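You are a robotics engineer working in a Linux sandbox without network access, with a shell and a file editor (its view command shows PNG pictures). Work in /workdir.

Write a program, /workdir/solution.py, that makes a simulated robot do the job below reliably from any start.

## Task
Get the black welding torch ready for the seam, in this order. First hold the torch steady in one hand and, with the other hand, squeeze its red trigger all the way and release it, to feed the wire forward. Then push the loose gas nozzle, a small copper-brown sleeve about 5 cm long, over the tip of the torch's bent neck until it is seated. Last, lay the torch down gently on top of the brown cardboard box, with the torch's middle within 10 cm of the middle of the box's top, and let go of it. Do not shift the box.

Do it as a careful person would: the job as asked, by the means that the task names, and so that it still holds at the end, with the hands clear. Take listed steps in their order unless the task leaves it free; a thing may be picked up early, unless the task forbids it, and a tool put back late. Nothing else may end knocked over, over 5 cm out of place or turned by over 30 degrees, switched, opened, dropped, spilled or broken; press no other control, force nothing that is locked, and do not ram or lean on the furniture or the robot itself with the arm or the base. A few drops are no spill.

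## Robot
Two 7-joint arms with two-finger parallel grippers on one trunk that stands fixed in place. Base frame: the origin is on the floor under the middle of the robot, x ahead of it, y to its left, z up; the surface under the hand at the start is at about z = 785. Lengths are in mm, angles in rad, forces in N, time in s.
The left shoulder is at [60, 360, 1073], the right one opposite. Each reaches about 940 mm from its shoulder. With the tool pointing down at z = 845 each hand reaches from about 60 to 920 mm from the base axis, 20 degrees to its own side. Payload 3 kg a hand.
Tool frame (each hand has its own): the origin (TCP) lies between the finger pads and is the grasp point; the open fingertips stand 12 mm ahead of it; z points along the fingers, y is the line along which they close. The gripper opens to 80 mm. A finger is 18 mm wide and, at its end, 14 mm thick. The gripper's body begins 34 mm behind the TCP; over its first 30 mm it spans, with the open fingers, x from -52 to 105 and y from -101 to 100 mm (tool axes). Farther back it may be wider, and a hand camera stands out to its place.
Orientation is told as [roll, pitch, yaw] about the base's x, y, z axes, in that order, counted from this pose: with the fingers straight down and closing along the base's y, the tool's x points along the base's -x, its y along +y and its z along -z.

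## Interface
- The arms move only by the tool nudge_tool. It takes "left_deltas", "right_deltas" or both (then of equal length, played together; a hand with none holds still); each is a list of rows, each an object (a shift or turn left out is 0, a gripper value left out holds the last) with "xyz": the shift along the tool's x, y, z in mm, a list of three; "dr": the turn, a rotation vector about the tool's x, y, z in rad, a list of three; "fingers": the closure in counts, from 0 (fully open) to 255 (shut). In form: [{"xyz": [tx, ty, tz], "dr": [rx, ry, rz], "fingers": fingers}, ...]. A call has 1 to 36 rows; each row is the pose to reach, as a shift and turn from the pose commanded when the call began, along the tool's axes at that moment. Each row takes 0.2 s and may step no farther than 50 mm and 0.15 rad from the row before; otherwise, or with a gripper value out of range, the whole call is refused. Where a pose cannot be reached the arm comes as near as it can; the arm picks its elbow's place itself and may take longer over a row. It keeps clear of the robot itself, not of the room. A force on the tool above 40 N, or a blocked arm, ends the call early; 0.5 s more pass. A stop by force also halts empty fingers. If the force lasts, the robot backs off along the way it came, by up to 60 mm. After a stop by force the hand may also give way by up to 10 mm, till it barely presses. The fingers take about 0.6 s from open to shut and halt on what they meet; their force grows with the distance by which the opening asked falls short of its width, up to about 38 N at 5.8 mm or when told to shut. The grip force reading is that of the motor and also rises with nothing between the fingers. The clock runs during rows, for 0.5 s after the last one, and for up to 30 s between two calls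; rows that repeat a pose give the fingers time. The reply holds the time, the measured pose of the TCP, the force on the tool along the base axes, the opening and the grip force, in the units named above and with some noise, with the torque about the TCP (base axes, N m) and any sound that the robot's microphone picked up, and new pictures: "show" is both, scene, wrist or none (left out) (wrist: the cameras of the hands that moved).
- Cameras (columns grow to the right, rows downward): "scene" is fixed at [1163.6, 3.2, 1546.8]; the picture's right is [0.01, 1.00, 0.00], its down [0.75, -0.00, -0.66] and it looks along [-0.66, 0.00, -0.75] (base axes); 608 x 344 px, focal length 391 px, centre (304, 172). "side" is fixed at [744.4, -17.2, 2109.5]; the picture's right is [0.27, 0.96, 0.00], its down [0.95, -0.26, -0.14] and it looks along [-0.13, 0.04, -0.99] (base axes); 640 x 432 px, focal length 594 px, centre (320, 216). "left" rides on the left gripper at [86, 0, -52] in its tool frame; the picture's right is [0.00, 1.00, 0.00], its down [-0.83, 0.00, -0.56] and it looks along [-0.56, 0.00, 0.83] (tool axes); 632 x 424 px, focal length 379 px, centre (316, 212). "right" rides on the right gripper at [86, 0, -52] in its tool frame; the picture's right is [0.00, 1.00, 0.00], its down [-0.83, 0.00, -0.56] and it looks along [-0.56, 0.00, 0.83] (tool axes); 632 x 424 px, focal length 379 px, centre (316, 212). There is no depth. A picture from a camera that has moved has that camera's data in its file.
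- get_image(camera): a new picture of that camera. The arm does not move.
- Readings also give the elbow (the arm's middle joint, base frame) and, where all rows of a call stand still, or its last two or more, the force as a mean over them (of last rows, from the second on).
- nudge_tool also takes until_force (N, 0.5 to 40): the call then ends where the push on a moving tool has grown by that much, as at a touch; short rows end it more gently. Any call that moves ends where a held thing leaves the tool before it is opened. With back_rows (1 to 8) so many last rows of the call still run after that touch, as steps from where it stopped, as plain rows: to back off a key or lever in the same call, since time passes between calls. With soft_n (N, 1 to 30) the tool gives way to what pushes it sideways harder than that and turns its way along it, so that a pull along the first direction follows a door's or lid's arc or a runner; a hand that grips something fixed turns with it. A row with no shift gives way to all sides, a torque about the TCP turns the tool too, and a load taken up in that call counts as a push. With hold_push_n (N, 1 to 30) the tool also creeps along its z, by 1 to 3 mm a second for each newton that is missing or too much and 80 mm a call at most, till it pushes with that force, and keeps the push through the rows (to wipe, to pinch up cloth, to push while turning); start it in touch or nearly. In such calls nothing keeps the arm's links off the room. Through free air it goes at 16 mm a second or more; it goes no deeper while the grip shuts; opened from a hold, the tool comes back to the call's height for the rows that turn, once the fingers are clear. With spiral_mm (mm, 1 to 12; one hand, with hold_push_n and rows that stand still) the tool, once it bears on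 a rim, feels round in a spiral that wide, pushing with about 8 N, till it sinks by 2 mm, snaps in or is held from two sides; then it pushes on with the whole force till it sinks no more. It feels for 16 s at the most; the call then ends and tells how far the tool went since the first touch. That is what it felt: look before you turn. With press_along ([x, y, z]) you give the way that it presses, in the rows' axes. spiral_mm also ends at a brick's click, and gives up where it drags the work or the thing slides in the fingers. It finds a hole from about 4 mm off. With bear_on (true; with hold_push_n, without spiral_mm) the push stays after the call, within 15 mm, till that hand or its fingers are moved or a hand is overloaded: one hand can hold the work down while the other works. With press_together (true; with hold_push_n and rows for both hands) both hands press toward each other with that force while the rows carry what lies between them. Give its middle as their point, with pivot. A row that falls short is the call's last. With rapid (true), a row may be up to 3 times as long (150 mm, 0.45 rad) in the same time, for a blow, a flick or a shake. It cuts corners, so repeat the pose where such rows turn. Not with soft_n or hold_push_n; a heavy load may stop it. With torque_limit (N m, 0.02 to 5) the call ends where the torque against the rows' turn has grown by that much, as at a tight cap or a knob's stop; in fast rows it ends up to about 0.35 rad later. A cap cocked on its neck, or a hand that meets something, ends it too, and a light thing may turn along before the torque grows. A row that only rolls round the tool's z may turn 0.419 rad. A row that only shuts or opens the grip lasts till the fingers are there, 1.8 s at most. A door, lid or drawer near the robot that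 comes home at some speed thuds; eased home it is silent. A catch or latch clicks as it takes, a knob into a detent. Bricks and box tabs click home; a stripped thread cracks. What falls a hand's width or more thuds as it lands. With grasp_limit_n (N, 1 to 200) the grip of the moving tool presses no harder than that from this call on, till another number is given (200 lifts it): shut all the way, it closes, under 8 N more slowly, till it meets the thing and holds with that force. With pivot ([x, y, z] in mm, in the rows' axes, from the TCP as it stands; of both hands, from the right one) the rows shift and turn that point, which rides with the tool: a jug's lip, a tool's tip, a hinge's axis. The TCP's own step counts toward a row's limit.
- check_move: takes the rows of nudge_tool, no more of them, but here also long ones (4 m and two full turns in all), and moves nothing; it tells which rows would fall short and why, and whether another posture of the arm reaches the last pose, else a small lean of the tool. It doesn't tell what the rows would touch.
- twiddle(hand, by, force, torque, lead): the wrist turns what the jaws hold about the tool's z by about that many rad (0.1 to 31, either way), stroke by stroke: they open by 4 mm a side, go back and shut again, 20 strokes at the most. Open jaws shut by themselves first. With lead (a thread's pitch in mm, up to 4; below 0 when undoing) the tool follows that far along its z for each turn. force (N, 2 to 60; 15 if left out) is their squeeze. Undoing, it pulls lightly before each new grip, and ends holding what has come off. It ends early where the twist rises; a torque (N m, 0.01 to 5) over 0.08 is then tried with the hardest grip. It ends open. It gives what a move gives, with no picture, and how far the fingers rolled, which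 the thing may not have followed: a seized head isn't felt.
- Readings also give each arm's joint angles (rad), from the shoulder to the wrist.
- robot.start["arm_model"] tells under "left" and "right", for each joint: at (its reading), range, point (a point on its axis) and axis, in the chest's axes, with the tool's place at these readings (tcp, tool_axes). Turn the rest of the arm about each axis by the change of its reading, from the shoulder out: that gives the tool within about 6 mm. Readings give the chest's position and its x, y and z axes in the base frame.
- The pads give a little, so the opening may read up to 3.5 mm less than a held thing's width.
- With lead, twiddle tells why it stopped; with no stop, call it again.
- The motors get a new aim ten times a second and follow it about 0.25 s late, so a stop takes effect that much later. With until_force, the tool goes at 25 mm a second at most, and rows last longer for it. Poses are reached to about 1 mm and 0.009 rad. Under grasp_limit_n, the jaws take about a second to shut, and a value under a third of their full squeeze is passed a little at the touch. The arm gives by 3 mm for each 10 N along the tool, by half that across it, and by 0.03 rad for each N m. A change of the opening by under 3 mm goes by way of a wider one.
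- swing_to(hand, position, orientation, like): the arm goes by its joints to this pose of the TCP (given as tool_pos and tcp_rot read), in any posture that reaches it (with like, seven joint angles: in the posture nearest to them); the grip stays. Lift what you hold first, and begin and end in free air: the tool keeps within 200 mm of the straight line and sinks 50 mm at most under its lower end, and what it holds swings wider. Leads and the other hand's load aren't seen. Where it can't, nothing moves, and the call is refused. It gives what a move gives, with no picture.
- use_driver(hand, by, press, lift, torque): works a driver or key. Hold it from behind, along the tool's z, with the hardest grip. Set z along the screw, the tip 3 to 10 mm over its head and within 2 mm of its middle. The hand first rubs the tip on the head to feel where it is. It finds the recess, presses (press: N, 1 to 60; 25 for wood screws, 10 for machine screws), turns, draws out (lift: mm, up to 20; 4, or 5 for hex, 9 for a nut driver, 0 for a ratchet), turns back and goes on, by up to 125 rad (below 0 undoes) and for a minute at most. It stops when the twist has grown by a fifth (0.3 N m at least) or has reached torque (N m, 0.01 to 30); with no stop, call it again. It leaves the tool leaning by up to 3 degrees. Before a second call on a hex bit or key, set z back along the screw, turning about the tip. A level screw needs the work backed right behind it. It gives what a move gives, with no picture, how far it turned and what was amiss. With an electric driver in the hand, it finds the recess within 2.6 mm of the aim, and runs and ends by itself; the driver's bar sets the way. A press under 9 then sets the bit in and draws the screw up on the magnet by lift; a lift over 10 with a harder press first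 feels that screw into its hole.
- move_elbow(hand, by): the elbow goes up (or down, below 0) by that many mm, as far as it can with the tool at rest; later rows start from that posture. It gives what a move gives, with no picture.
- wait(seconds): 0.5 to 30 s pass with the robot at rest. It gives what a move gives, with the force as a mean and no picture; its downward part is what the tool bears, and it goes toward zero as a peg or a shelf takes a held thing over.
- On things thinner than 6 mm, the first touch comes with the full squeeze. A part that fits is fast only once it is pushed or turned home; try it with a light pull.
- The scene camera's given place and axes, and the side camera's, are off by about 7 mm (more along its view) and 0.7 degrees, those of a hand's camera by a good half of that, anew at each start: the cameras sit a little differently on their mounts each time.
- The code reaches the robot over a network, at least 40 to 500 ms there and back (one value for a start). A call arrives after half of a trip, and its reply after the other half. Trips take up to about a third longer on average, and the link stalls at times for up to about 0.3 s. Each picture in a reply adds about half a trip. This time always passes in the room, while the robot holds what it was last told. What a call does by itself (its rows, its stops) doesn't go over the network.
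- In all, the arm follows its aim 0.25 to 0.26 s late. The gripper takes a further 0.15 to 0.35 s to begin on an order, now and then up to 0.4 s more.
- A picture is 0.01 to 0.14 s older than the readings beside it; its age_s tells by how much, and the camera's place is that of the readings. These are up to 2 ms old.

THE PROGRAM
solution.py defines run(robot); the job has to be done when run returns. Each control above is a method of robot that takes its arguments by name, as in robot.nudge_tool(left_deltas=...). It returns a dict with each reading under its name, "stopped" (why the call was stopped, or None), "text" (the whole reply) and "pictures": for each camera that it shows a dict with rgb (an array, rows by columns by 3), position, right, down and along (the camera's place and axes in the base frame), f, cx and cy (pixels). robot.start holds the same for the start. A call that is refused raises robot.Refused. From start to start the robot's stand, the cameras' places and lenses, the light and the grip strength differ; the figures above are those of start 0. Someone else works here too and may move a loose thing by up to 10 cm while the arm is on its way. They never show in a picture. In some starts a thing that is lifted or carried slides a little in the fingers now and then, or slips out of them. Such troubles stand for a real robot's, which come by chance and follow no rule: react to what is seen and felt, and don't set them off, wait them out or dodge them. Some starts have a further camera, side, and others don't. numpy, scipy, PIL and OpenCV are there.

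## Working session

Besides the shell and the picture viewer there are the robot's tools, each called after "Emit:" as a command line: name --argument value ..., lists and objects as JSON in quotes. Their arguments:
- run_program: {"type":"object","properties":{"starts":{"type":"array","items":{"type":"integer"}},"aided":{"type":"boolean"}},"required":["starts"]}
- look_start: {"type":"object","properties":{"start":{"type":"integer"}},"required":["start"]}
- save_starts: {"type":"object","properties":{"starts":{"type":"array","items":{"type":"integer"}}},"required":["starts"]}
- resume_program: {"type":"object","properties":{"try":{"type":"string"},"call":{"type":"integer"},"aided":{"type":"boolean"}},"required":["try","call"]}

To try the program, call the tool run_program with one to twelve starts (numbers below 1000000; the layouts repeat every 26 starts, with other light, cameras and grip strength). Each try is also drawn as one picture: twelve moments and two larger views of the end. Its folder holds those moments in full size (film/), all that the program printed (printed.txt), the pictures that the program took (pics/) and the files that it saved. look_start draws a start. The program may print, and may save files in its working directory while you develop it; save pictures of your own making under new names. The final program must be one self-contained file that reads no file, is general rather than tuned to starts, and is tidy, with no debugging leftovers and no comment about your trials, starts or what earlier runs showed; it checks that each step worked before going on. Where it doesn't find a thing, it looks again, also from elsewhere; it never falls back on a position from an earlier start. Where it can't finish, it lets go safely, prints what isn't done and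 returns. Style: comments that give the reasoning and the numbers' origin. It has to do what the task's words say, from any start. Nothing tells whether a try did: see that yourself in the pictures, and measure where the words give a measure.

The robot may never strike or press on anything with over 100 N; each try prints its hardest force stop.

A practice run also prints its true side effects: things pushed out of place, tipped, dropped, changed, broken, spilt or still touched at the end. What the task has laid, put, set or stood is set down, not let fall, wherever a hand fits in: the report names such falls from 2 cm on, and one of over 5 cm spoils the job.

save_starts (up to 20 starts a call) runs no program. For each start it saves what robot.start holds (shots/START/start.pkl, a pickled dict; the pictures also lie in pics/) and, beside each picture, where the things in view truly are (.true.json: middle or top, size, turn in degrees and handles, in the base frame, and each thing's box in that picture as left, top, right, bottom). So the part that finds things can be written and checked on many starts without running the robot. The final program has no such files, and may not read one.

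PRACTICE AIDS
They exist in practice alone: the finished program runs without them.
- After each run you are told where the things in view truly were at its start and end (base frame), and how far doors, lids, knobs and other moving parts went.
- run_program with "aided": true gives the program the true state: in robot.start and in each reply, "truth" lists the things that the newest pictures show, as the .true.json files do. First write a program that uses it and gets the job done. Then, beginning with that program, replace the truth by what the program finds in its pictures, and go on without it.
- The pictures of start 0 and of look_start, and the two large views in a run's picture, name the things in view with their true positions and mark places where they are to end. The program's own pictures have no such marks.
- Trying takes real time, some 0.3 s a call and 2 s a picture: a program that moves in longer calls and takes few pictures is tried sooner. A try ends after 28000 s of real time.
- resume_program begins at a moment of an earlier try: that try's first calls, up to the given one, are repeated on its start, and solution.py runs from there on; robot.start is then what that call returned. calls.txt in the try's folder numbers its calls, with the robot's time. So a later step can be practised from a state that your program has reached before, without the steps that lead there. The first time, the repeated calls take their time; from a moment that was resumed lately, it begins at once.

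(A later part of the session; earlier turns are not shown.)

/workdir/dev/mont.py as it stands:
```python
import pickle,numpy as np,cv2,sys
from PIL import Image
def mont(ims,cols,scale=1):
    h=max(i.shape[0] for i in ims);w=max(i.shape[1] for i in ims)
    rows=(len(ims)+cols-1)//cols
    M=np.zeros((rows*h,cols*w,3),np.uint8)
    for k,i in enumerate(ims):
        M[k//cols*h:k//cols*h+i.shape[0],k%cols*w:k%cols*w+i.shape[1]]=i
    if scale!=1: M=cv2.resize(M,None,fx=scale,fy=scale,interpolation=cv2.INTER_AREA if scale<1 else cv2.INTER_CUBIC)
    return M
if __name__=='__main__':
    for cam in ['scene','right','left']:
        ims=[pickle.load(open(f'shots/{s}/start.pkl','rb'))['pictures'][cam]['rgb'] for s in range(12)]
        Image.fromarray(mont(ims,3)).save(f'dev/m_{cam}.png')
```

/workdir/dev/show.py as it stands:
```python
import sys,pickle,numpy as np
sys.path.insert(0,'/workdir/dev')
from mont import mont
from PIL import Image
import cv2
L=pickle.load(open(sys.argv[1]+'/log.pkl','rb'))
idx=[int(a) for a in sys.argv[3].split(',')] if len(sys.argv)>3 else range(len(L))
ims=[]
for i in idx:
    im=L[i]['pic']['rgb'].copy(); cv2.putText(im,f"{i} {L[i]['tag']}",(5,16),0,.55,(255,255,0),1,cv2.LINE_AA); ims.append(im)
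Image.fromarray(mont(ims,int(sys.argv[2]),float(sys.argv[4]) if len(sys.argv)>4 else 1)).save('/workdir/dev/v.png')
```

```bash
cd /workdir; cut -c1-210 runs/017_start201/trace.txt; python3 dev/show.py runs/017_start201 4 $(python3 -c "print(','.join(map(str,range(7,15))))") 0.6
```

```text
  1   2.2 l park<survey            n8  [ 480.3  379.6 1099.4] [0 0 0] F [0.1, 0.2, 0.0] T [0.01, 0.0, 0.02] w 80.0    
  2   4.2 r park<survey            n7  [ 482.1 -379.6 1098.9] [0 0 0] F [-0.3, -0.6, -0.2] T [0.0, -0.02, 0.0] w 79.8    
  3   6.4 l survey                 n8  [ 627.1  190.3 1094. ] [ 0 31  0] F [-0.7, -0.2, 0.4] T [-0.04, 0.02, -0.02] w 80.0    
  4   7.3 l survey                 n2  [ 627.5  190.6 1094.3] [ 0 31  0] F [0.5, 0.5, -0.3] T [0.02, 0.01, 0.02] w 80.0 pic   
  5  11.0 l survey                 n15 [592.8 206.3 950.9] [ 11 -12 -74] F [-0.4, 0.1, -0.2] T [0.02, -0.01, 0.04] w 80.0    
  6  12.0 l survey                 n2  [592.9 206.2 951.1] [ 11 -12 -74] F [0.2, -0.6, -0.1] T [0.02, 0.03, 0.0] w 80.0 pic   
  7  17.4 l survey                 n24 [568.7 173.9 947.8] [-11 -12  74] F [0.5, 0.4, 0.6] T [-0.02, -0.04, 0.0] w 80.0    
  8  18.4 l survey                 n2  [568.6 174.  947.9] [-11 -12  74] F [-0.3, 0.5, 0.5] T [0.0, -0.01, 0.0] w 80.0 pic   
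  9  23.4 l survey                 n22 [ 512.8  -17.4 1064.5] [ 26  40 -37] F [-0.3, 0.6, 0.3] T [0.0, 0.02, -0.01] w 80.0    
 10  24.4 l survey                 n2  [ 512.7  -17.5 1064.5] [ 26  40 -37] F [-0.9, 0.4, 0.2] T [0.0, 0.01, 0.0] w 80.0 pic   
  # mount [ 1.19  2.17 -9.3   0.05 -0.76 -1.26] 784.87 1134
  # nozzle [599.79 170.33 837.88] 0.9
 11  29.2 l survey                 n13 [ 479.7  379.6 1101.3] [0 0 0] F [0.7, -0.1, 0.8] T [-0.03, -0.01, 0.02] w 80.0    
 12  31.8 r survey                 n10 [ 584.5 -110.6 1096.6] [ 0 32  0] F [0.0, 0.0, 0.7] T [0.0, 0.01, -0.08] w 79.8    
 13  32.7 r survey                 n2  [ 584.4 -110.7 1096.7] [ 0 31  0] F [-1.2, -0.5, 0.4] T [-0.01, 0.0, -0.02] w 79.8 pic   
 14  36.4 r survey                 n15 [ 553.9 -127.5  950.1] [-11 -12  74] F [0.9, -0.3, 1.0] T [0.05, -0.02, -0.01] w 79.8    
 15  37.4 r survey                 n2  [ 553.7 -127.1  950. ] [-11 -12  74] F [-0.6, -0.2, -0.4] T [-0.03, 0.04, -0.03] w 79.8 pic   
 16  43.1 r survey                 n24 [527.9 -93.7 946.4] [ 11 -12 -74] F [0.1, -0.2, -0.3] T [-0.03, 0.02, -0.02] w 79.8    
 17  44.0 r survey                 n2  [528.  -93.7 946.4] [ 11 -12 -74] F [0.5, -0.2, 0.1] T [0.02, 0.01, 0.0] w 79.8 pic   
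  # mount [ 1.21  2.16 -2.12 -2.24  4.51 -1.26] 785.24 267
  # torch [ 560.4  -106.01  804.02] [  4.3   0.4 130.4] 0.6 edge 451.96
 18  49.8 r seek<seek_carton       n11 [ 549.5 -142.1 1095.5] [  0  20 -29] F [-0.7, -0.1, -0.3] T [0.0, -0.02, -0.01] w 79.8    
 19  50.8 r seek<seek_carton       n2  [ 549.5 -142.1 1095.4] [  0  20 -29] F [-0.5, -0.1, -0.7] T [-0.02, 0.0, -0.02] w 79.8 pic   
 20  53.6 r seek<seek_carton       n11 [ 458.7 -227.9 1064.1] [ 0  0 29] F [0.0, 1.4, 0.7] T [-0.01, 0.04, -0.03] w 79.8    
 21  54.6 r seek<seek_carton       n2  [ 458.6 -227.8 1064.1] [ 0  0 29] F [-0.4, -0.9, -0.8] T [-0.02, 0.0, 0.04] w 79.8 pic   
  # seek carton [789.88 -60.28 854.87] [0.1 0.  0. ] 0.6
 22  57.9 r seek<seek_torch        n11 [ 545.   -98.4 1026.1] [  0  20 -29] F [-0.1, 0.1, 0.7] T [-0.02, -0.03, 0.0] w 79.8    
 23  58.9 r seek<seek_torch        n2  [ 544.8  -98.5 1026.2] [  0  20 -29] F [-0.1, 0.4, 0.0] T [0.0, 0.03, 0.0] w 79.8 pic   
 24  61.8 r seek<seek_torch        n11 [ 472.4 -152.1 1006.6] [ 0  0 28] F [-0.5, 0.7, 0.3] T [0.0, -0.03, -0.04] w 79.8    
 25  62.7 r seek<seek_torch        n2  [ 472.4 -152.1 1006.6] [ 0  0 28] F [-0.5, -0.1, -0.4] T [-0.01, 0.01, -0.03] w 79.8 pic   
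  # seek torch [ 560.13 -105.72  803.83] [  1.4   0.2 130.3] 0.61
  # handle grasp [ 600.22 -153.02  807.93] [ 12.   -0.2 -49.7] 8.04
 26  67.5 r take_handle<feed_wire  n14 [ 584.2 -166.6  905.8] [ 12   0 -49] F [0.0, -0.6, -0.1] T [-0.02, 0.01, -0.01] w 79.8    
 27  68.5 r take_handle<feed_wire  n2  [ 584.1 -166.5  905.9] [ 12   0 -49] F [-0.1, -0.6, -1.0] T [-0.02, -0.05, 0.01] w 79.8 pic   
  # check [-0.58  0.25  0.29] [ 0.9  0.2 -0. ] 0.47
 28  72.9 r take<take_handle       n8  [ 597.9 -156.9  829.6] [ 12   0 -50] F [0.6, 0.4, 0.2] T [0.03, 0.02, 0.0] w 50.1    
 29  73.8 r take<take_handle       n2  [ 596.4 -156.3  829.5] [ 12  -1 -50] F [0.7, -0.8, -0.3] T [0.04, 0.03, 0.0] w 50.1    
 30  75.8 r take<take_handle       n7  [ 599.8 -152.1  807. ] [ 12   0 -50] F [-0.4, -1.0, -0.4] T [-0.02, -0.03, 0.0] w 50.1    
 31  77.7 r grip<take              n2  [ 599.6 -151.9  807. ] [ 12   0 -50] F [-1.2, 0.6, 0.3] T [0.06, 0.02, -0.06] w 35.3    
 32  80.7 r feed_wire              n12 [ 599.  -152.3  956.1] [ 12   0 -50] F [-0.4, -0.8, -6.9] T [0.21, -0.12, -0.09] w 35.2    
 33  83.0 r feed_wire              n8  [590.6 -79.2 954.6] [ 13   0 -25] F [-0.6, -0.9, -5.2] T [0.18, 0.05, -0.23] w 35.2    
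 34  87.4 r feed_wire              n19 [590.9 -80.4 954.6] [ 89   0 -24] F [0.0, -1.0, -5.7] T [-0.32, 0.16, -0.13] w 35.3    
  # joints [0.693, 0.37, -0.45, 2.351, 2.257, 1.386, -1.126]
 35  90.4 l feed_wire              n12 [ 521.6  137.6 1055.9] [-58   0 -25] F [0.0, -0.1, 0.1] T [0.0, 0.01, -0.02] w 80.0    
 36  91.4 l feed_wire              n2  [ 521.5  137.7 1056.1] [-58   0 -25] F [0.1, -0.5, -0.3] T [0.01, 0.0, -0.01] w 80.0 pic   
 37  93.6 l feed_wire              n8  [534.2 162.  923.9] [-98  -1 -25] F [-0.1, 0.4, -0.1] T [0.03, 0.03, -0.03] w 80.0    
 38  94.6 l feed_wire              n2  [534.4 162.  923.8] [-98   0 -25] F [-0.8, 1.4, 0.5] T [-0.02, 0.04, 0.01] w 80.0 pic   
  # held [ 0.95 -1.34 -4.81] [-2.8 26.3 -7.6] 0.71
 39  98.0 l feed_wire              n10 [614.8 -16.4 938.1] [-103    1  -51] F [-2.7, 3.0, 2.0] T [0.38, 0.04, 0.37] w 80.0    
 40  99.1 l feed_wire              n2  [611.  -19.2 937.9] [-103    0  -52] F [-2.1, 4.8, 2.8] T [0.54, -0.14, 0.46] w 80.0    
 41 100.1 l feed_wire              n11 [610.8 -19.5 937.1] [-103    0  -52] F [-0.5, 0.4, -0.2] T [-0.02, 0.0, -0.02] w 80.0  stopped in row 2 (left hand): the force on the tool changed by as much as was asked;
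 42 101.1 l grip<release           n2  [610.7 -19.  937.2] [-103    0  -52] F [-0.1, -0.2, -0.5] T [0.05, 0.01, -0.02] w 80.0    
 43 102.5 l release<let_go         n5  [622.4  -8.9 931.3] [-103    0  -53] F [0.2, 0.6, -1.0] T [-0.05, 0.07, 0.02] w 80.0    ['left hand out of reach, approached as far as the arm can: row 3 (row 3: the arm i
 44 104.1 l release<let_go         n5  [ 623.4   -7.6 1012.3] [-103    0  -53] F [0.3, -0.1, 0.2] T [0.0, 0.01, 0.0] w 80.0    
 45 108.5 l let_go                 n19 [ 478.6  379.  1099.6] [0 0 0] F [-0.2, -0.6, -0.6] T [-0.03, 0.0, 0.0] w 80.0    
 46 113.1 r let_go                 n20 [ 599.7 -152.2  954.3] [ 13   1 -49] F [0.5, 1.1, -6.0] T [0.25, -0.12, -0.01] w 35.3    
 47 117.1 r let_go                 n17 [ 599.3 -151.1  879.6] [ 12   0 -49] F [0.0, -0.3, -6.0] T [0.12, -0.06, -0.01] w 35.1    
 48 120.9 r let_go                 n17 [ 599.5 -151.6  811.3] [ 12   0 -50] F [0.7, 0.3, -4.1] T [-0.01, 0.0, 0.03] w 34.4  stopped in row 16 (right hand): the force on the tool changed by as much as was asked;
 49 122.3 r grip<release           n2  [ 599.6 -151.7  811.4] [ 12   0 -50] F [-0.2, -0.9, -0.6] T [-0.06, 0.02, -0.02] w 50.8    
 50 123.9 r release<let_go         n5  [ 595.  -155.9  840.3] [ 12   0 -50] F [-0.2, 0.4, -0.3] T [-0.01, 0.0, -0.01] w 50.8    
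 51 125.5 r release<let_go         n5  [ 595.1 -155.9  919.7] [ 12   0 -50] F [0.0, -0.6, -0.1] T [-0.03, 0.01, 0.0] w 50.8    
 52 128.2 r let_go                 n10 [ 479.1 -379.1 1100.1] [0 0 0] F [0.8, -0.4, -0.6] T [0.0, 0.01, 0.0] w 79.4    Traceback (most recent call last):
  File "/workdir/dev/show.py", line 10, in <module>
    im=L[i]['pic']['rgb'].copy(); cv2.putText(im,f"{i} {L[i]['tag']}",(5,16),0,.55,(255,255,0),1,cv2.LINE_AA); ims.append(im)
       ~^^^
IndexError: list index out of range
```

View /workdir/runs/017_start201/film.png

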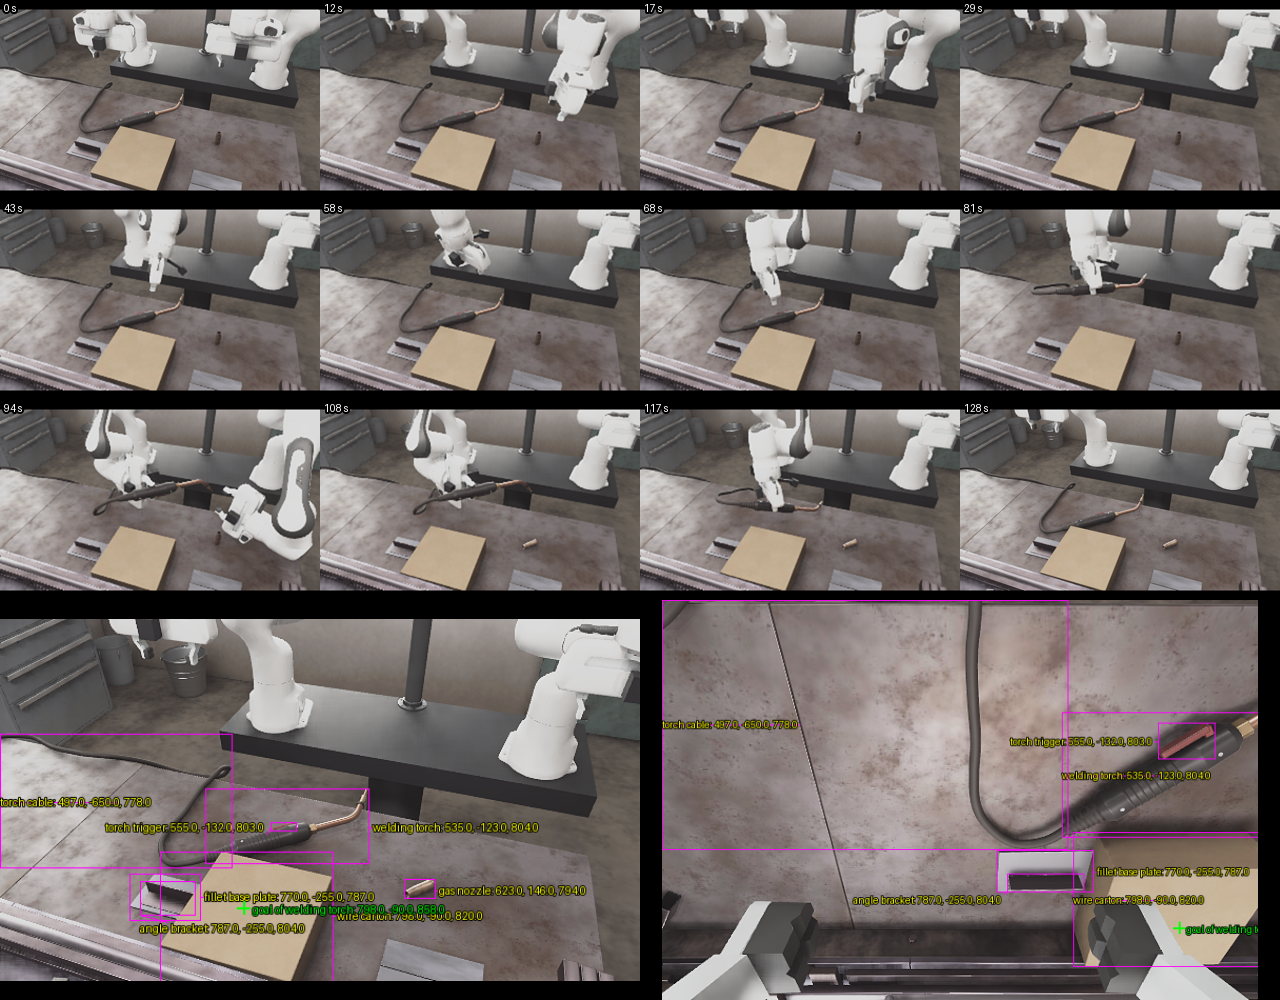

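```bash
cd /workdir; grep -a "out of reach" runs/017_start201/trace.txt | cut -c150-500; for r in 005 006 007; do echo == $r; cut -c1-200 runs/${r}_start0/printed.txt | head -42; done
```

```text
ch, approached as far as the arm can: row 3 (row 3: the arm is stretched; short by 7.0 mm and 0.0 rad)']
== 005
right t 1.1 pos [ 560.9 -198.6 1000.4] err [0.9 1.4 0.4] 0.002 F [-0.5, 0.0, 0.5] T [0.03, 0.01, 0.02] w 79.8 None
[ 540.          121.0390842  1162.39850835] every row is in reach
left t 5.2 pos [ 540.8  120.8 1161.1] err [ 0.8 -0.2 -1.3] 0.002 F [0.0, -0.3, -0.1] T [0.01, -0.04, 0.0] w 79.7 None
right t 9.2 pos [ 559.2 -201.3  999.8] err [-0.8 -1.3 -0.2] 0.005 F [0.7, -0.9, 0.8] T [0.02, -0.04, 0.04] w 79.8 None
right t 11.7 pos [ 612.9 -115.5  924. ] err [1.  1.1 0.5] 0.006 F [0.0, -0.5, 0.4] T [0.0, -0.04, -0.02] w 79.8 None
left t 13.4 pos [ 566.7  131.6 1006.9] err [-1.1 -1.3 -1.3] 0.004 F [0.6, 0.0, -0.1] T [-0.01, 0.02, -0.01] w 79.7 None
right t 15.8 pos [ 612.1 -114.9  819.2] err [ 0.2  1.7 15.7] 0.011 F [-0.1, 0.0, 0.1] T [0.1, -0.11, 0.02] w 79.8 stopped in row 8 (right hand): the force on the tool passed its limit at 40 N (the rea
right grip 34.4 38.1 F [-0.2, -0.5, 0.0] T [-0.05, -0.03, 0.04] None
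right t 21.7 pos [ 613.7 -115.8  819.3] err [1.8 0.8 5.8] 0.013 F [1.6, 2.9, 9.2] T [-0.05, -0.2, -0.04] w 34.4 None
right t 24.1 pos [ 610.  -116.3  827.3] err [-1.9  0.3 -6.2] 0.021 F [0.0, 0.4, -5.1] T [0.0, 0.01, 0.01] w 34.8 None
right t 27.4 pos [ 612.7 -116.4  862.7] err [ 0.8  0.2 -0.8] 0.002 F [-1.0, 0.0, -5.3] T [0.11, -0.04, -0.06] w 34.8 None
right t 31.2 pos [ 610.9 -117.3  924.1] err [-1.  -0.7  0.6] 0.004 F [-1.2, -0.3, -6.6] T [0.16, -0.1, -0.07] w 34.0 None
time_s: 31.2
left_tool_pos: [566.6, 131.5, 1006.6]
left_tcp_rot: [0.003, -0.598, -1.4]
left_force: [0.1, 0.3, 0.5]
left_mean force: [-0.19, -0.15, 0.02]
left_ft_torque: [0.01, 0.01, 0.0]
left_gripper_width: 79.7
left_grip_force: 0.0
left_joint angles: [0.407, 0.021, -0.075, 2.304, 0.873, 0.7, -1.721]
left_elbow: [143.4, 327.1, 1384.7]
right_tool_pos: [610.9, -117.3, 924.1]
right_tcp_rot: [-0.003, 0.002, 2.276]
right_force: [-1.2, -0.3, -6.6]
right_mean force: [-0.51, -0.11, -5.97]
right_ft_torque: [0.16, -0.1, -0.07]
right_gripper_width: 34.0
right_grip_force: 36.0
right_joint angles: [0.211, 0.346, 0.213, 2.016, -0.101, 0.785, -1.792]
right_elbow: [235.1, -305.6, 1344.9]
right joints allow a turn about the tool's z of: [4.538, -2.443]
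chest position: [0.0, 0.1, 1072.9]
chest axes: [[1.0, 0.0, -0.0001], [0.0, 1.0, 0.0], [0.0001, 0.0, 1.0]]
stops so far: 1, the hardest at 40 N
{'name': 'welding torch', 'centre': [540.0, -84.0, 864.0], 'size': [247.0, 37.0, 299.0], 'yaw': -92.0, 'tilt': 110, 'foot_top_z': [762.0, 967.0]}
{'name': 'torch trigger', 'centre': [558.0, -92.0, 873.0], 'handles': [[563.0, -106.0, 879.0]], 'moves': 'turns', 'axis': [-0.34, 0.28, 0.9], 'pivot': [550.0, -75.0, 865.0], 'now': -0.0, 'shut_open': 
{'name': 'wire carton', 'centre': [791.0, -9.0, 820.0], 'size': [200.0, 200.0, 70.0], 'yaw': -90.0, 'tilt': 0, 'foot_top_z': [785.0, 855.0]}
{'name': 'gas nozzle', 'centre': [600.0, 220.0, 811.0], 'size': [19.0, 19.0, 53.0], 'yaw': -90.0, 'tilt': 0, 'foot_top_z': [785.0, 838.0]}
{'name': 'fillet base plate', 'centre': [770.0, -200.0, 787.0], 'size': [130.0, 80.0, 4.0], 'yaw': -90.0, 'tilt': 0, 'foot_top_z': [785.0, 789.0]}
{'name': 'angle bracket', 'centre': [787.0, -200.0, 804.0], 'size': [100.0, 30.0, 30.0], 'yaw': -90.0, 'tilt': 0, 'foot_top_z': [789.0, 819.0]}
{'name': 'butt joint plate', 'centre': [764.0, 240.0, 787.0], 'size': [150.0, 50.0, 4.0], 'yaw': -90.0, 'tilt': 0, 'foot_top_z': [785.0, 789.0]}
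== 006
left t 1.5 pos [ 560.5  328.9 1060.5] err [ 0.5 -1.1  0.5] 0.002 F [0.5, -0.3, -0.1] T [0.08, 0.02, 0.01] w 79.7 None
right t 6.3 pos [ 586.1 -117.5  901.9] err [0.4 0.5 0.6] 0.002 F [0.0, 0.0, -0.5] T [-0.05, 0.0, 0.03] w 79.8 None
right t 8.5 pos [ 598.9 -106.8  817.7] err [-0.2 -0.3 -0.5] 0.003 F [0.4, 1.0, -0.2] T [0.01, -0.03, 0.02] w 79.8 None
right t 10.1 pos [ 600.6 -104.9  808.3] err [-0.9 -0.4  4.8] 0.002 F [0.9, 0.7, 0.7] T [-0.03, 0.05, -0.02] w 79.8 stopped in row 4 (right hand): the force on the tool changed by as much as was asked;
right grip 35.4 38.0 F [-0.5, -0.2, 1.2] T [0.06, 0.08, 0.07] None
right t 15.3 pos [ 601.5 -104.4  811.5] err [ 0.   0.1 -2. ] 0.004 F [0.0, 0.6, -5.2] T [-0.03, -0.05, -0.07] w 35.4 None
[-0.35, -0.19, -4.9]
right t 17.9 pos [ 601.1 -104.4  834.8] err [-0.4  0.1  1.3] 0.006 F [-0.4, -0.3, -5.3] T [-0.01, -0.1, -0.11] w 35.4 None
[-0.3, 0.29, -5.02]
right t 21.3 pos [ 602.1 -104.9  903.2] err [ 0.6 -0.4 -0.3] 0.004 F [-0.8, -0.6, -5.5] T [0.09, -0.1, -0.08] w 35.4 None
[-0.48, -0.23, -5.81]
    {'name': 'welding torch', 'centre': [533.0, -74.0, 899.0], 'yaw': -89.0, 'tilt': 90}
    {'name': 'torch trigger', 'centre': [553.0, -84.0, 898.0], 'axis': [0.01, 0.01, 1.0], 'pivot': [543.0, -65.0, 898.0], 'now': -0.0}
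    {'name': 'gas nozzle', 'centre': [600.0, 220.0, 811.0], 'yaw': -90.0, 'tilt': 0}
right t 26.8 pos [519.7 -79.7 930.5] err [-0.3  0.3  0.5] 0.018 F [0.1, -1.0, -6.9] T [-0.39, -0.28, 0.48] w 34.7 None
    {'name': 'welding torch', 'centre': [527.0, -7.0, 944.0], 'yaw': -166.0, 'tilt': 86}
    {'name': 'torch trigger', 'centre': [525.0, -28.0, 938.0], 'axis': [-0.42, -0.18, 0.89], 'pivot': [538.0, -14.0, 947.0], 'now': -0.0}
    {'name': 'gas nozzle', 'centre': [600.0, 220.0, 811.0], 'yaw': -90.0, 'tilt': 0}
right t 33.9 pos [520.9 -40.5 950.5] err [ 0.9 -0.5  0.5] 0.039 F [0.9, -0.7, -6.6] T [0.24, -0.73, 0.26] w 35.7 None
    {'name': 'welding torch', 'centre': [588.0, -32.0, 985.0], 'yaw': -173.0, 'tilt': 39}
    {'name': 'torch trigger', 'centre': [568.0, -33.0, 975.0], 'axis': [0.08, -1.0, -0.05], 'pivot': [588.0, -31.0, 971.0], 'now': -0.0}
    {'name': 'gas nozzle', 'centre': [600.0, 220.0, 811.0], 'yaw': -90.0, 'tilt': 0}
left t 37.5 pos [554.2 160.7 997. ] err [0.2 0.7 1. ] 0.003 F [0.1, -0.3, 0.2] T [0.0, 0.01, 0.02] w 79.7 None
left t 39.8 pos [594.2 109.3 954.8] err [ 0.2 -0.7 -1.2] 0.005 F [0.4, 0.8, 0.8] T [0.0, -0.01, 0.03] w 79.7 None
left t 42.1 pos [553.8  21.6 954.8] err [-0.2  1.6 -1.2] 0.002 F [-0.1, -0.2, 0.4] T [0.0, -0.05, 0.02] w 79.7 None
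left t 46.2 pos [553.2 -41.9 957. ] err [-0.8 -1.9  1. ] 0.002 F [0.7, -0.4, -0.6] T [-0.01, 0.02, 0.02] w 79.7 None
left grip 49.8 0.0 F [-0.1, 0.7, -0.2] T [0.01, 0.02, 0.03] None
[1.0, -0.4, -7.2] [0.27, -0.68, 0.28]
    {'name': 'welding torch', 'centre': [588.0, -31.0, 984.0], 'yaw': -173.0, 'tilt': 40}
    {'name': 'torch trigger', 'centre': [568.0, -32.0, 975.0], 'axis': [0.09, -0.99, -0.05], 'pivot': [589.0, -30.0, 971.0], 'now': -0.0}
    {'name': 'gas nozzle', 'centre': [600.0, 220.0, 811.0], 'yaw': -90.0, 'tilt': 0}
left grip 46.1 4.9 F [-0.6, -0.2, 0.7] T [-0.01, -0.03, 0.04] None
[1.1, -0.1, -3.8] [0.25, -0.7, 0.33]
    {'name': 'welding torch', 'centre': [588.0, -31.0, 985.0], 'yaw': -173.0, 'tilt': 39}
    {'name': 'torch trigger', 'centre': [568.0, -32.0, 975.0], 'axis': [0.09, -0.99, -0.05], 'pivot': [589.0, -30.0, 971.0], 'now': 1.5}
    {'name': 'gas nozzle', 'centre': [600.0, 220.0, 811.0], 'yaw': -90.0, 'tilt': 0}
left grip 43.1 11.7 F [-0.6, -0.9, -2.7] T [-0.01, -0.07, -0.01] None
[1.8, -0.5, 2.4] [0.25, -0.87, 0.31]
    {'name': 'welding torch', 'centre': [588.0, -30.0, 987.0], 'yaw': -173.0, 'tilt': 39}
    {'name': 'torch trigger', 'centre': [567.0, -32.0, 974.0], 'axis': [0.09, -0.99, -0.05], 'pivot': [589.0, -29.0, 973.0], 'now': 8.0}
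    {'name': 'gas nozzle', 'centre': [600.0, 220.0, 811.0], 'yaw': -90.0, 'tilt': 0}
left grip 42.5 36.9 F [-0.1, -0.2, -2.4] T [0.02, -0.03, -0.04] None
== 007
left t 1.5 pos [ 559.9  329.6 1061. ] err [-0.1 -0.4  1. ] 0.002 F [0.3, -0.1, 0.0] T [0.06, 0.0, 0.01] w 79.7 None
right t 3.9 pos [ 597.5 -106.6  903.9] err [2.6 0.9 0.6] 0.003 F [-0.4, -1.4, 0.4] T [0.04, -0.03, 0.0] w 57.9 None
right t 5.8 pos [ 596.6 -103.9  827.9] err [-2.2  0.2 -0.5] 0.0 F [-0.9, 0.8, 0.5] T [0.0, 0.01, 0.0] w 57.9 None
right t 8.1 pos [ 600.3 -103.4  803.8] err [ 0.1 -0.5  0.3] 0.0 F [-0.5, -0.4, 0.6] T [0.0, 0.0, 0.0] w 57.9 None
right grip 34.6 37.5 F [-0.8, 0.9, -0.8] T [-0.02, -0.01, -0.03] None
right t 12.2 pos [ 600.1 -103.6  813. ] err [-0.1 -0.7 -0.5] 0.001 F [-0.4, 1.1, -5.3] T [-0.04, -0.03, 0.05] w 34.6 None
    in hand: w [ 0.    0.08 -1.  ] pivot [ 68. -20.  -0.] T tool [ 0.   -0.05 -0.05] now -0.0
right t 14.8 pos [ 600.  -102.9  833.4] err [-0.2  0.  -0.1] 0.003 F [-0.3, 0.5, -5.4] T [0.02, -0.09, -0.04] w 34.6 None
    in hand: w [ 0.    0.09 -1.  ] pivot [ 68. -20.  -1.] T tool [-0.08 -0.05  0.04] now -0.0
right t 18.2 pos [ 600.2 -102.9  903.2] err [ 0.   0.  -0.3] 0.005 F [-0.4, 0.5, -6.4] T [0.13, -0.08, -0.05] w 34.6 None
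    in hand: w [ 0.    0.08 -1.  ] pivot [ 67. -20.  -0.] T tool [-0.15  0.04  0.05] now -0.0
right t 20.9 pos [589.9 -58.4 943.8] err [-0.1  1.6 -1.2] 0.004 F [-0.3, -0.7, -6.2] T [0.18, -0.07, -0.18] w 34.6 None
    in hand: w [ 0.01  0.08 -1.  ] pivot [ 68. -20.  -1.] T tool [-0.19  0.03  0.18] now -0.0
right t 24.1 pos [589.4 -61.7 947. ] err [-0.6 -1.7  2. ] 0.006 F [-1.6, 0.2, -6.9] T [-0.01, 0.09, -0.28] w 34.6 None
    in hand: w [ 0.02  0.08 -1.  ] pivot [ 68. -20.  -0.] T tool [ 0.05 -0.09  0.28] now -0.0
right t 27.4 pos [589.6 -59.2 945.7] err [-0.4  0.8  0.7] 0.011 F [-1.0, -1.1, -5.9] T [-0.15, 0.2, -0.3] w 34.8 None
    in hand: w [ 0.21  0.06 -0.98] pivot [ 66. -19.  16.] T tool [ 0.2  -0.2   0.27] now -0.0
right t 30.6 pos [590.9 -60.8 943.5] err [ 0.9 -0.8 -1.5] 0.006 F [-2.2, -1.7, -4.9] T [-0.35, 0.21, -0.26] w 34.8 None
    in hand: w [ 0.21  0.06 -0.98] pivot [ 67. -19.  16.] T tool [ 0.38 -0.27  0.13] now -0.0
[-0.604, 0.719, 0.873, 2.162, 1.653, 1.037, -1.215]
left t 34.3 pos [556.9 147.3 977.3] err [ 0.4  1.4 -1.7] 0.004 F [-0.2, -1.4, 1.1] T [0.03, 0.0, -0.03] w 79.7 None
left t 36.7 pos [618.   67.1 940.2] err [-0.5  0.1  1.2] 0.004 F [0.9, -0.4, -0.6] T [-0.01, 0.02, 0.01] w 79.7 None
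left t 38.6 pos [567.6  13.5 938.9] err [-1.1 -1.3 -0.1] 0.003 F [-0.1, 0.7, -0.2] T [0.01, 0.02, 0.03] w 79.7 None
left t 43.1 pos [557.3 -54.2 938.9] err [ 0.8 -0.1 -0.1] 0.005 F [-0.8, -0.1, 0.7] T [-0.02, -0.02, -0.01] w 79.7 None
[0.187, 0.614, 0.232, 1.955, 1.669, 1.353, -1.005]
left grip 55.0 0.0 F [0.5, 0.7, -0.8] T [0.0, 0.01, 0.01] None
left grip 43.8 37.6 F [1.5, -0.2, 2.6] T [0.02, 0.01, -0.03] None
    in hand: w [ 0.21  0.06 -0.98] pivot [ 66. -19.  16.] T tool [ 0.42 -0.21  0.07] now 8.0
left grip 79.5 0.1 F [0.3, 0.1, 0.1] T [0.0, -0.02, -0.02] None
    in hand: w [ 0.21  0.06 -0.98] pivot [ 66. -18.  16.] T tool [ 0.34 -0.23  0.11] now -0.0
left t 51.8 pos [572.5  43.8 939.4] err [-1.4 -0.6  0.4] 0.004 F [-0.9, 1.1, -0.1] T [0.01, 0.0, 0.02] w 79.5 None
left t 54.0 pos [416.8 125.5 889. ] err [1.7 2.4 0. ] 0.006 F [0.9, -0.3, -0.3] T [0.02, 0.01, 0.0] w 79.5 None
left t 56.5 pos [555.7 195.2 979.4] err [-0.8 -0.7  0.4] 0.008 F [0.1, 0.2, -0.4] T [-0.02, -0.01, -0.01] w 79.5 None
right t 60.7 pos [590.2 -58.7 945.5] err [0.2 1.3 0.5] 0.018 F [-0.9, -1.4, -6.7] T [-0.01, 0.06, -0.16] w 34.3 None
    in hand: w [ 0.31  0.03 -0.95] pivot [ 64. -19.  25.] T tool [ 0.03 -0.05  0.16] now -0.0
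right t 64.4 pos [589.8 -60.5 945. ] err [-0.2 -0.5  0. ] 0.004 F [0.2, -0.2, -6.1] T [0.2, -0.13, -0.03] w 34.3 None
    in hand: w [ 0.31  0.03 -0.95] pivot [ 64. -18.  25.] T tool [-0.23  0.07  0.03] now -0.0
right t 67.3 pos [550.5 -59.  900.1] err [0.5 1.  0.1] 0.005 F [-0.1, -0.1, -6.3] T [0.14, -0.21, 0.1] w 34.3 None
    in hand: w [ 0.31  0.03 -0.95] pivot [ 64. -18.  25.] T tool [-0.25  0.07 -0.1 ] now -0.0
right t 70.2 pos [549.3 -60.3 900. ] err [-0.7 -0.3  0. ] 0.003 F [0.1, -1.1, -6.4] T [0.05, -0.26, 0.26] w 34.3 None
    in hand: w [ 0.31  0.03 -0.95] pivot [ 64. -18.  25.] T tool [-0.26  0.07 -0.26] now -0.0
right t 72.8 pos [550.3 -60.5 899.9] err [ 0.3 -0.5 -0.1] 0.006 F [0.8, -0.6, -6.9] T [0.05, -0.33, 0.35] w 34.3 None
```

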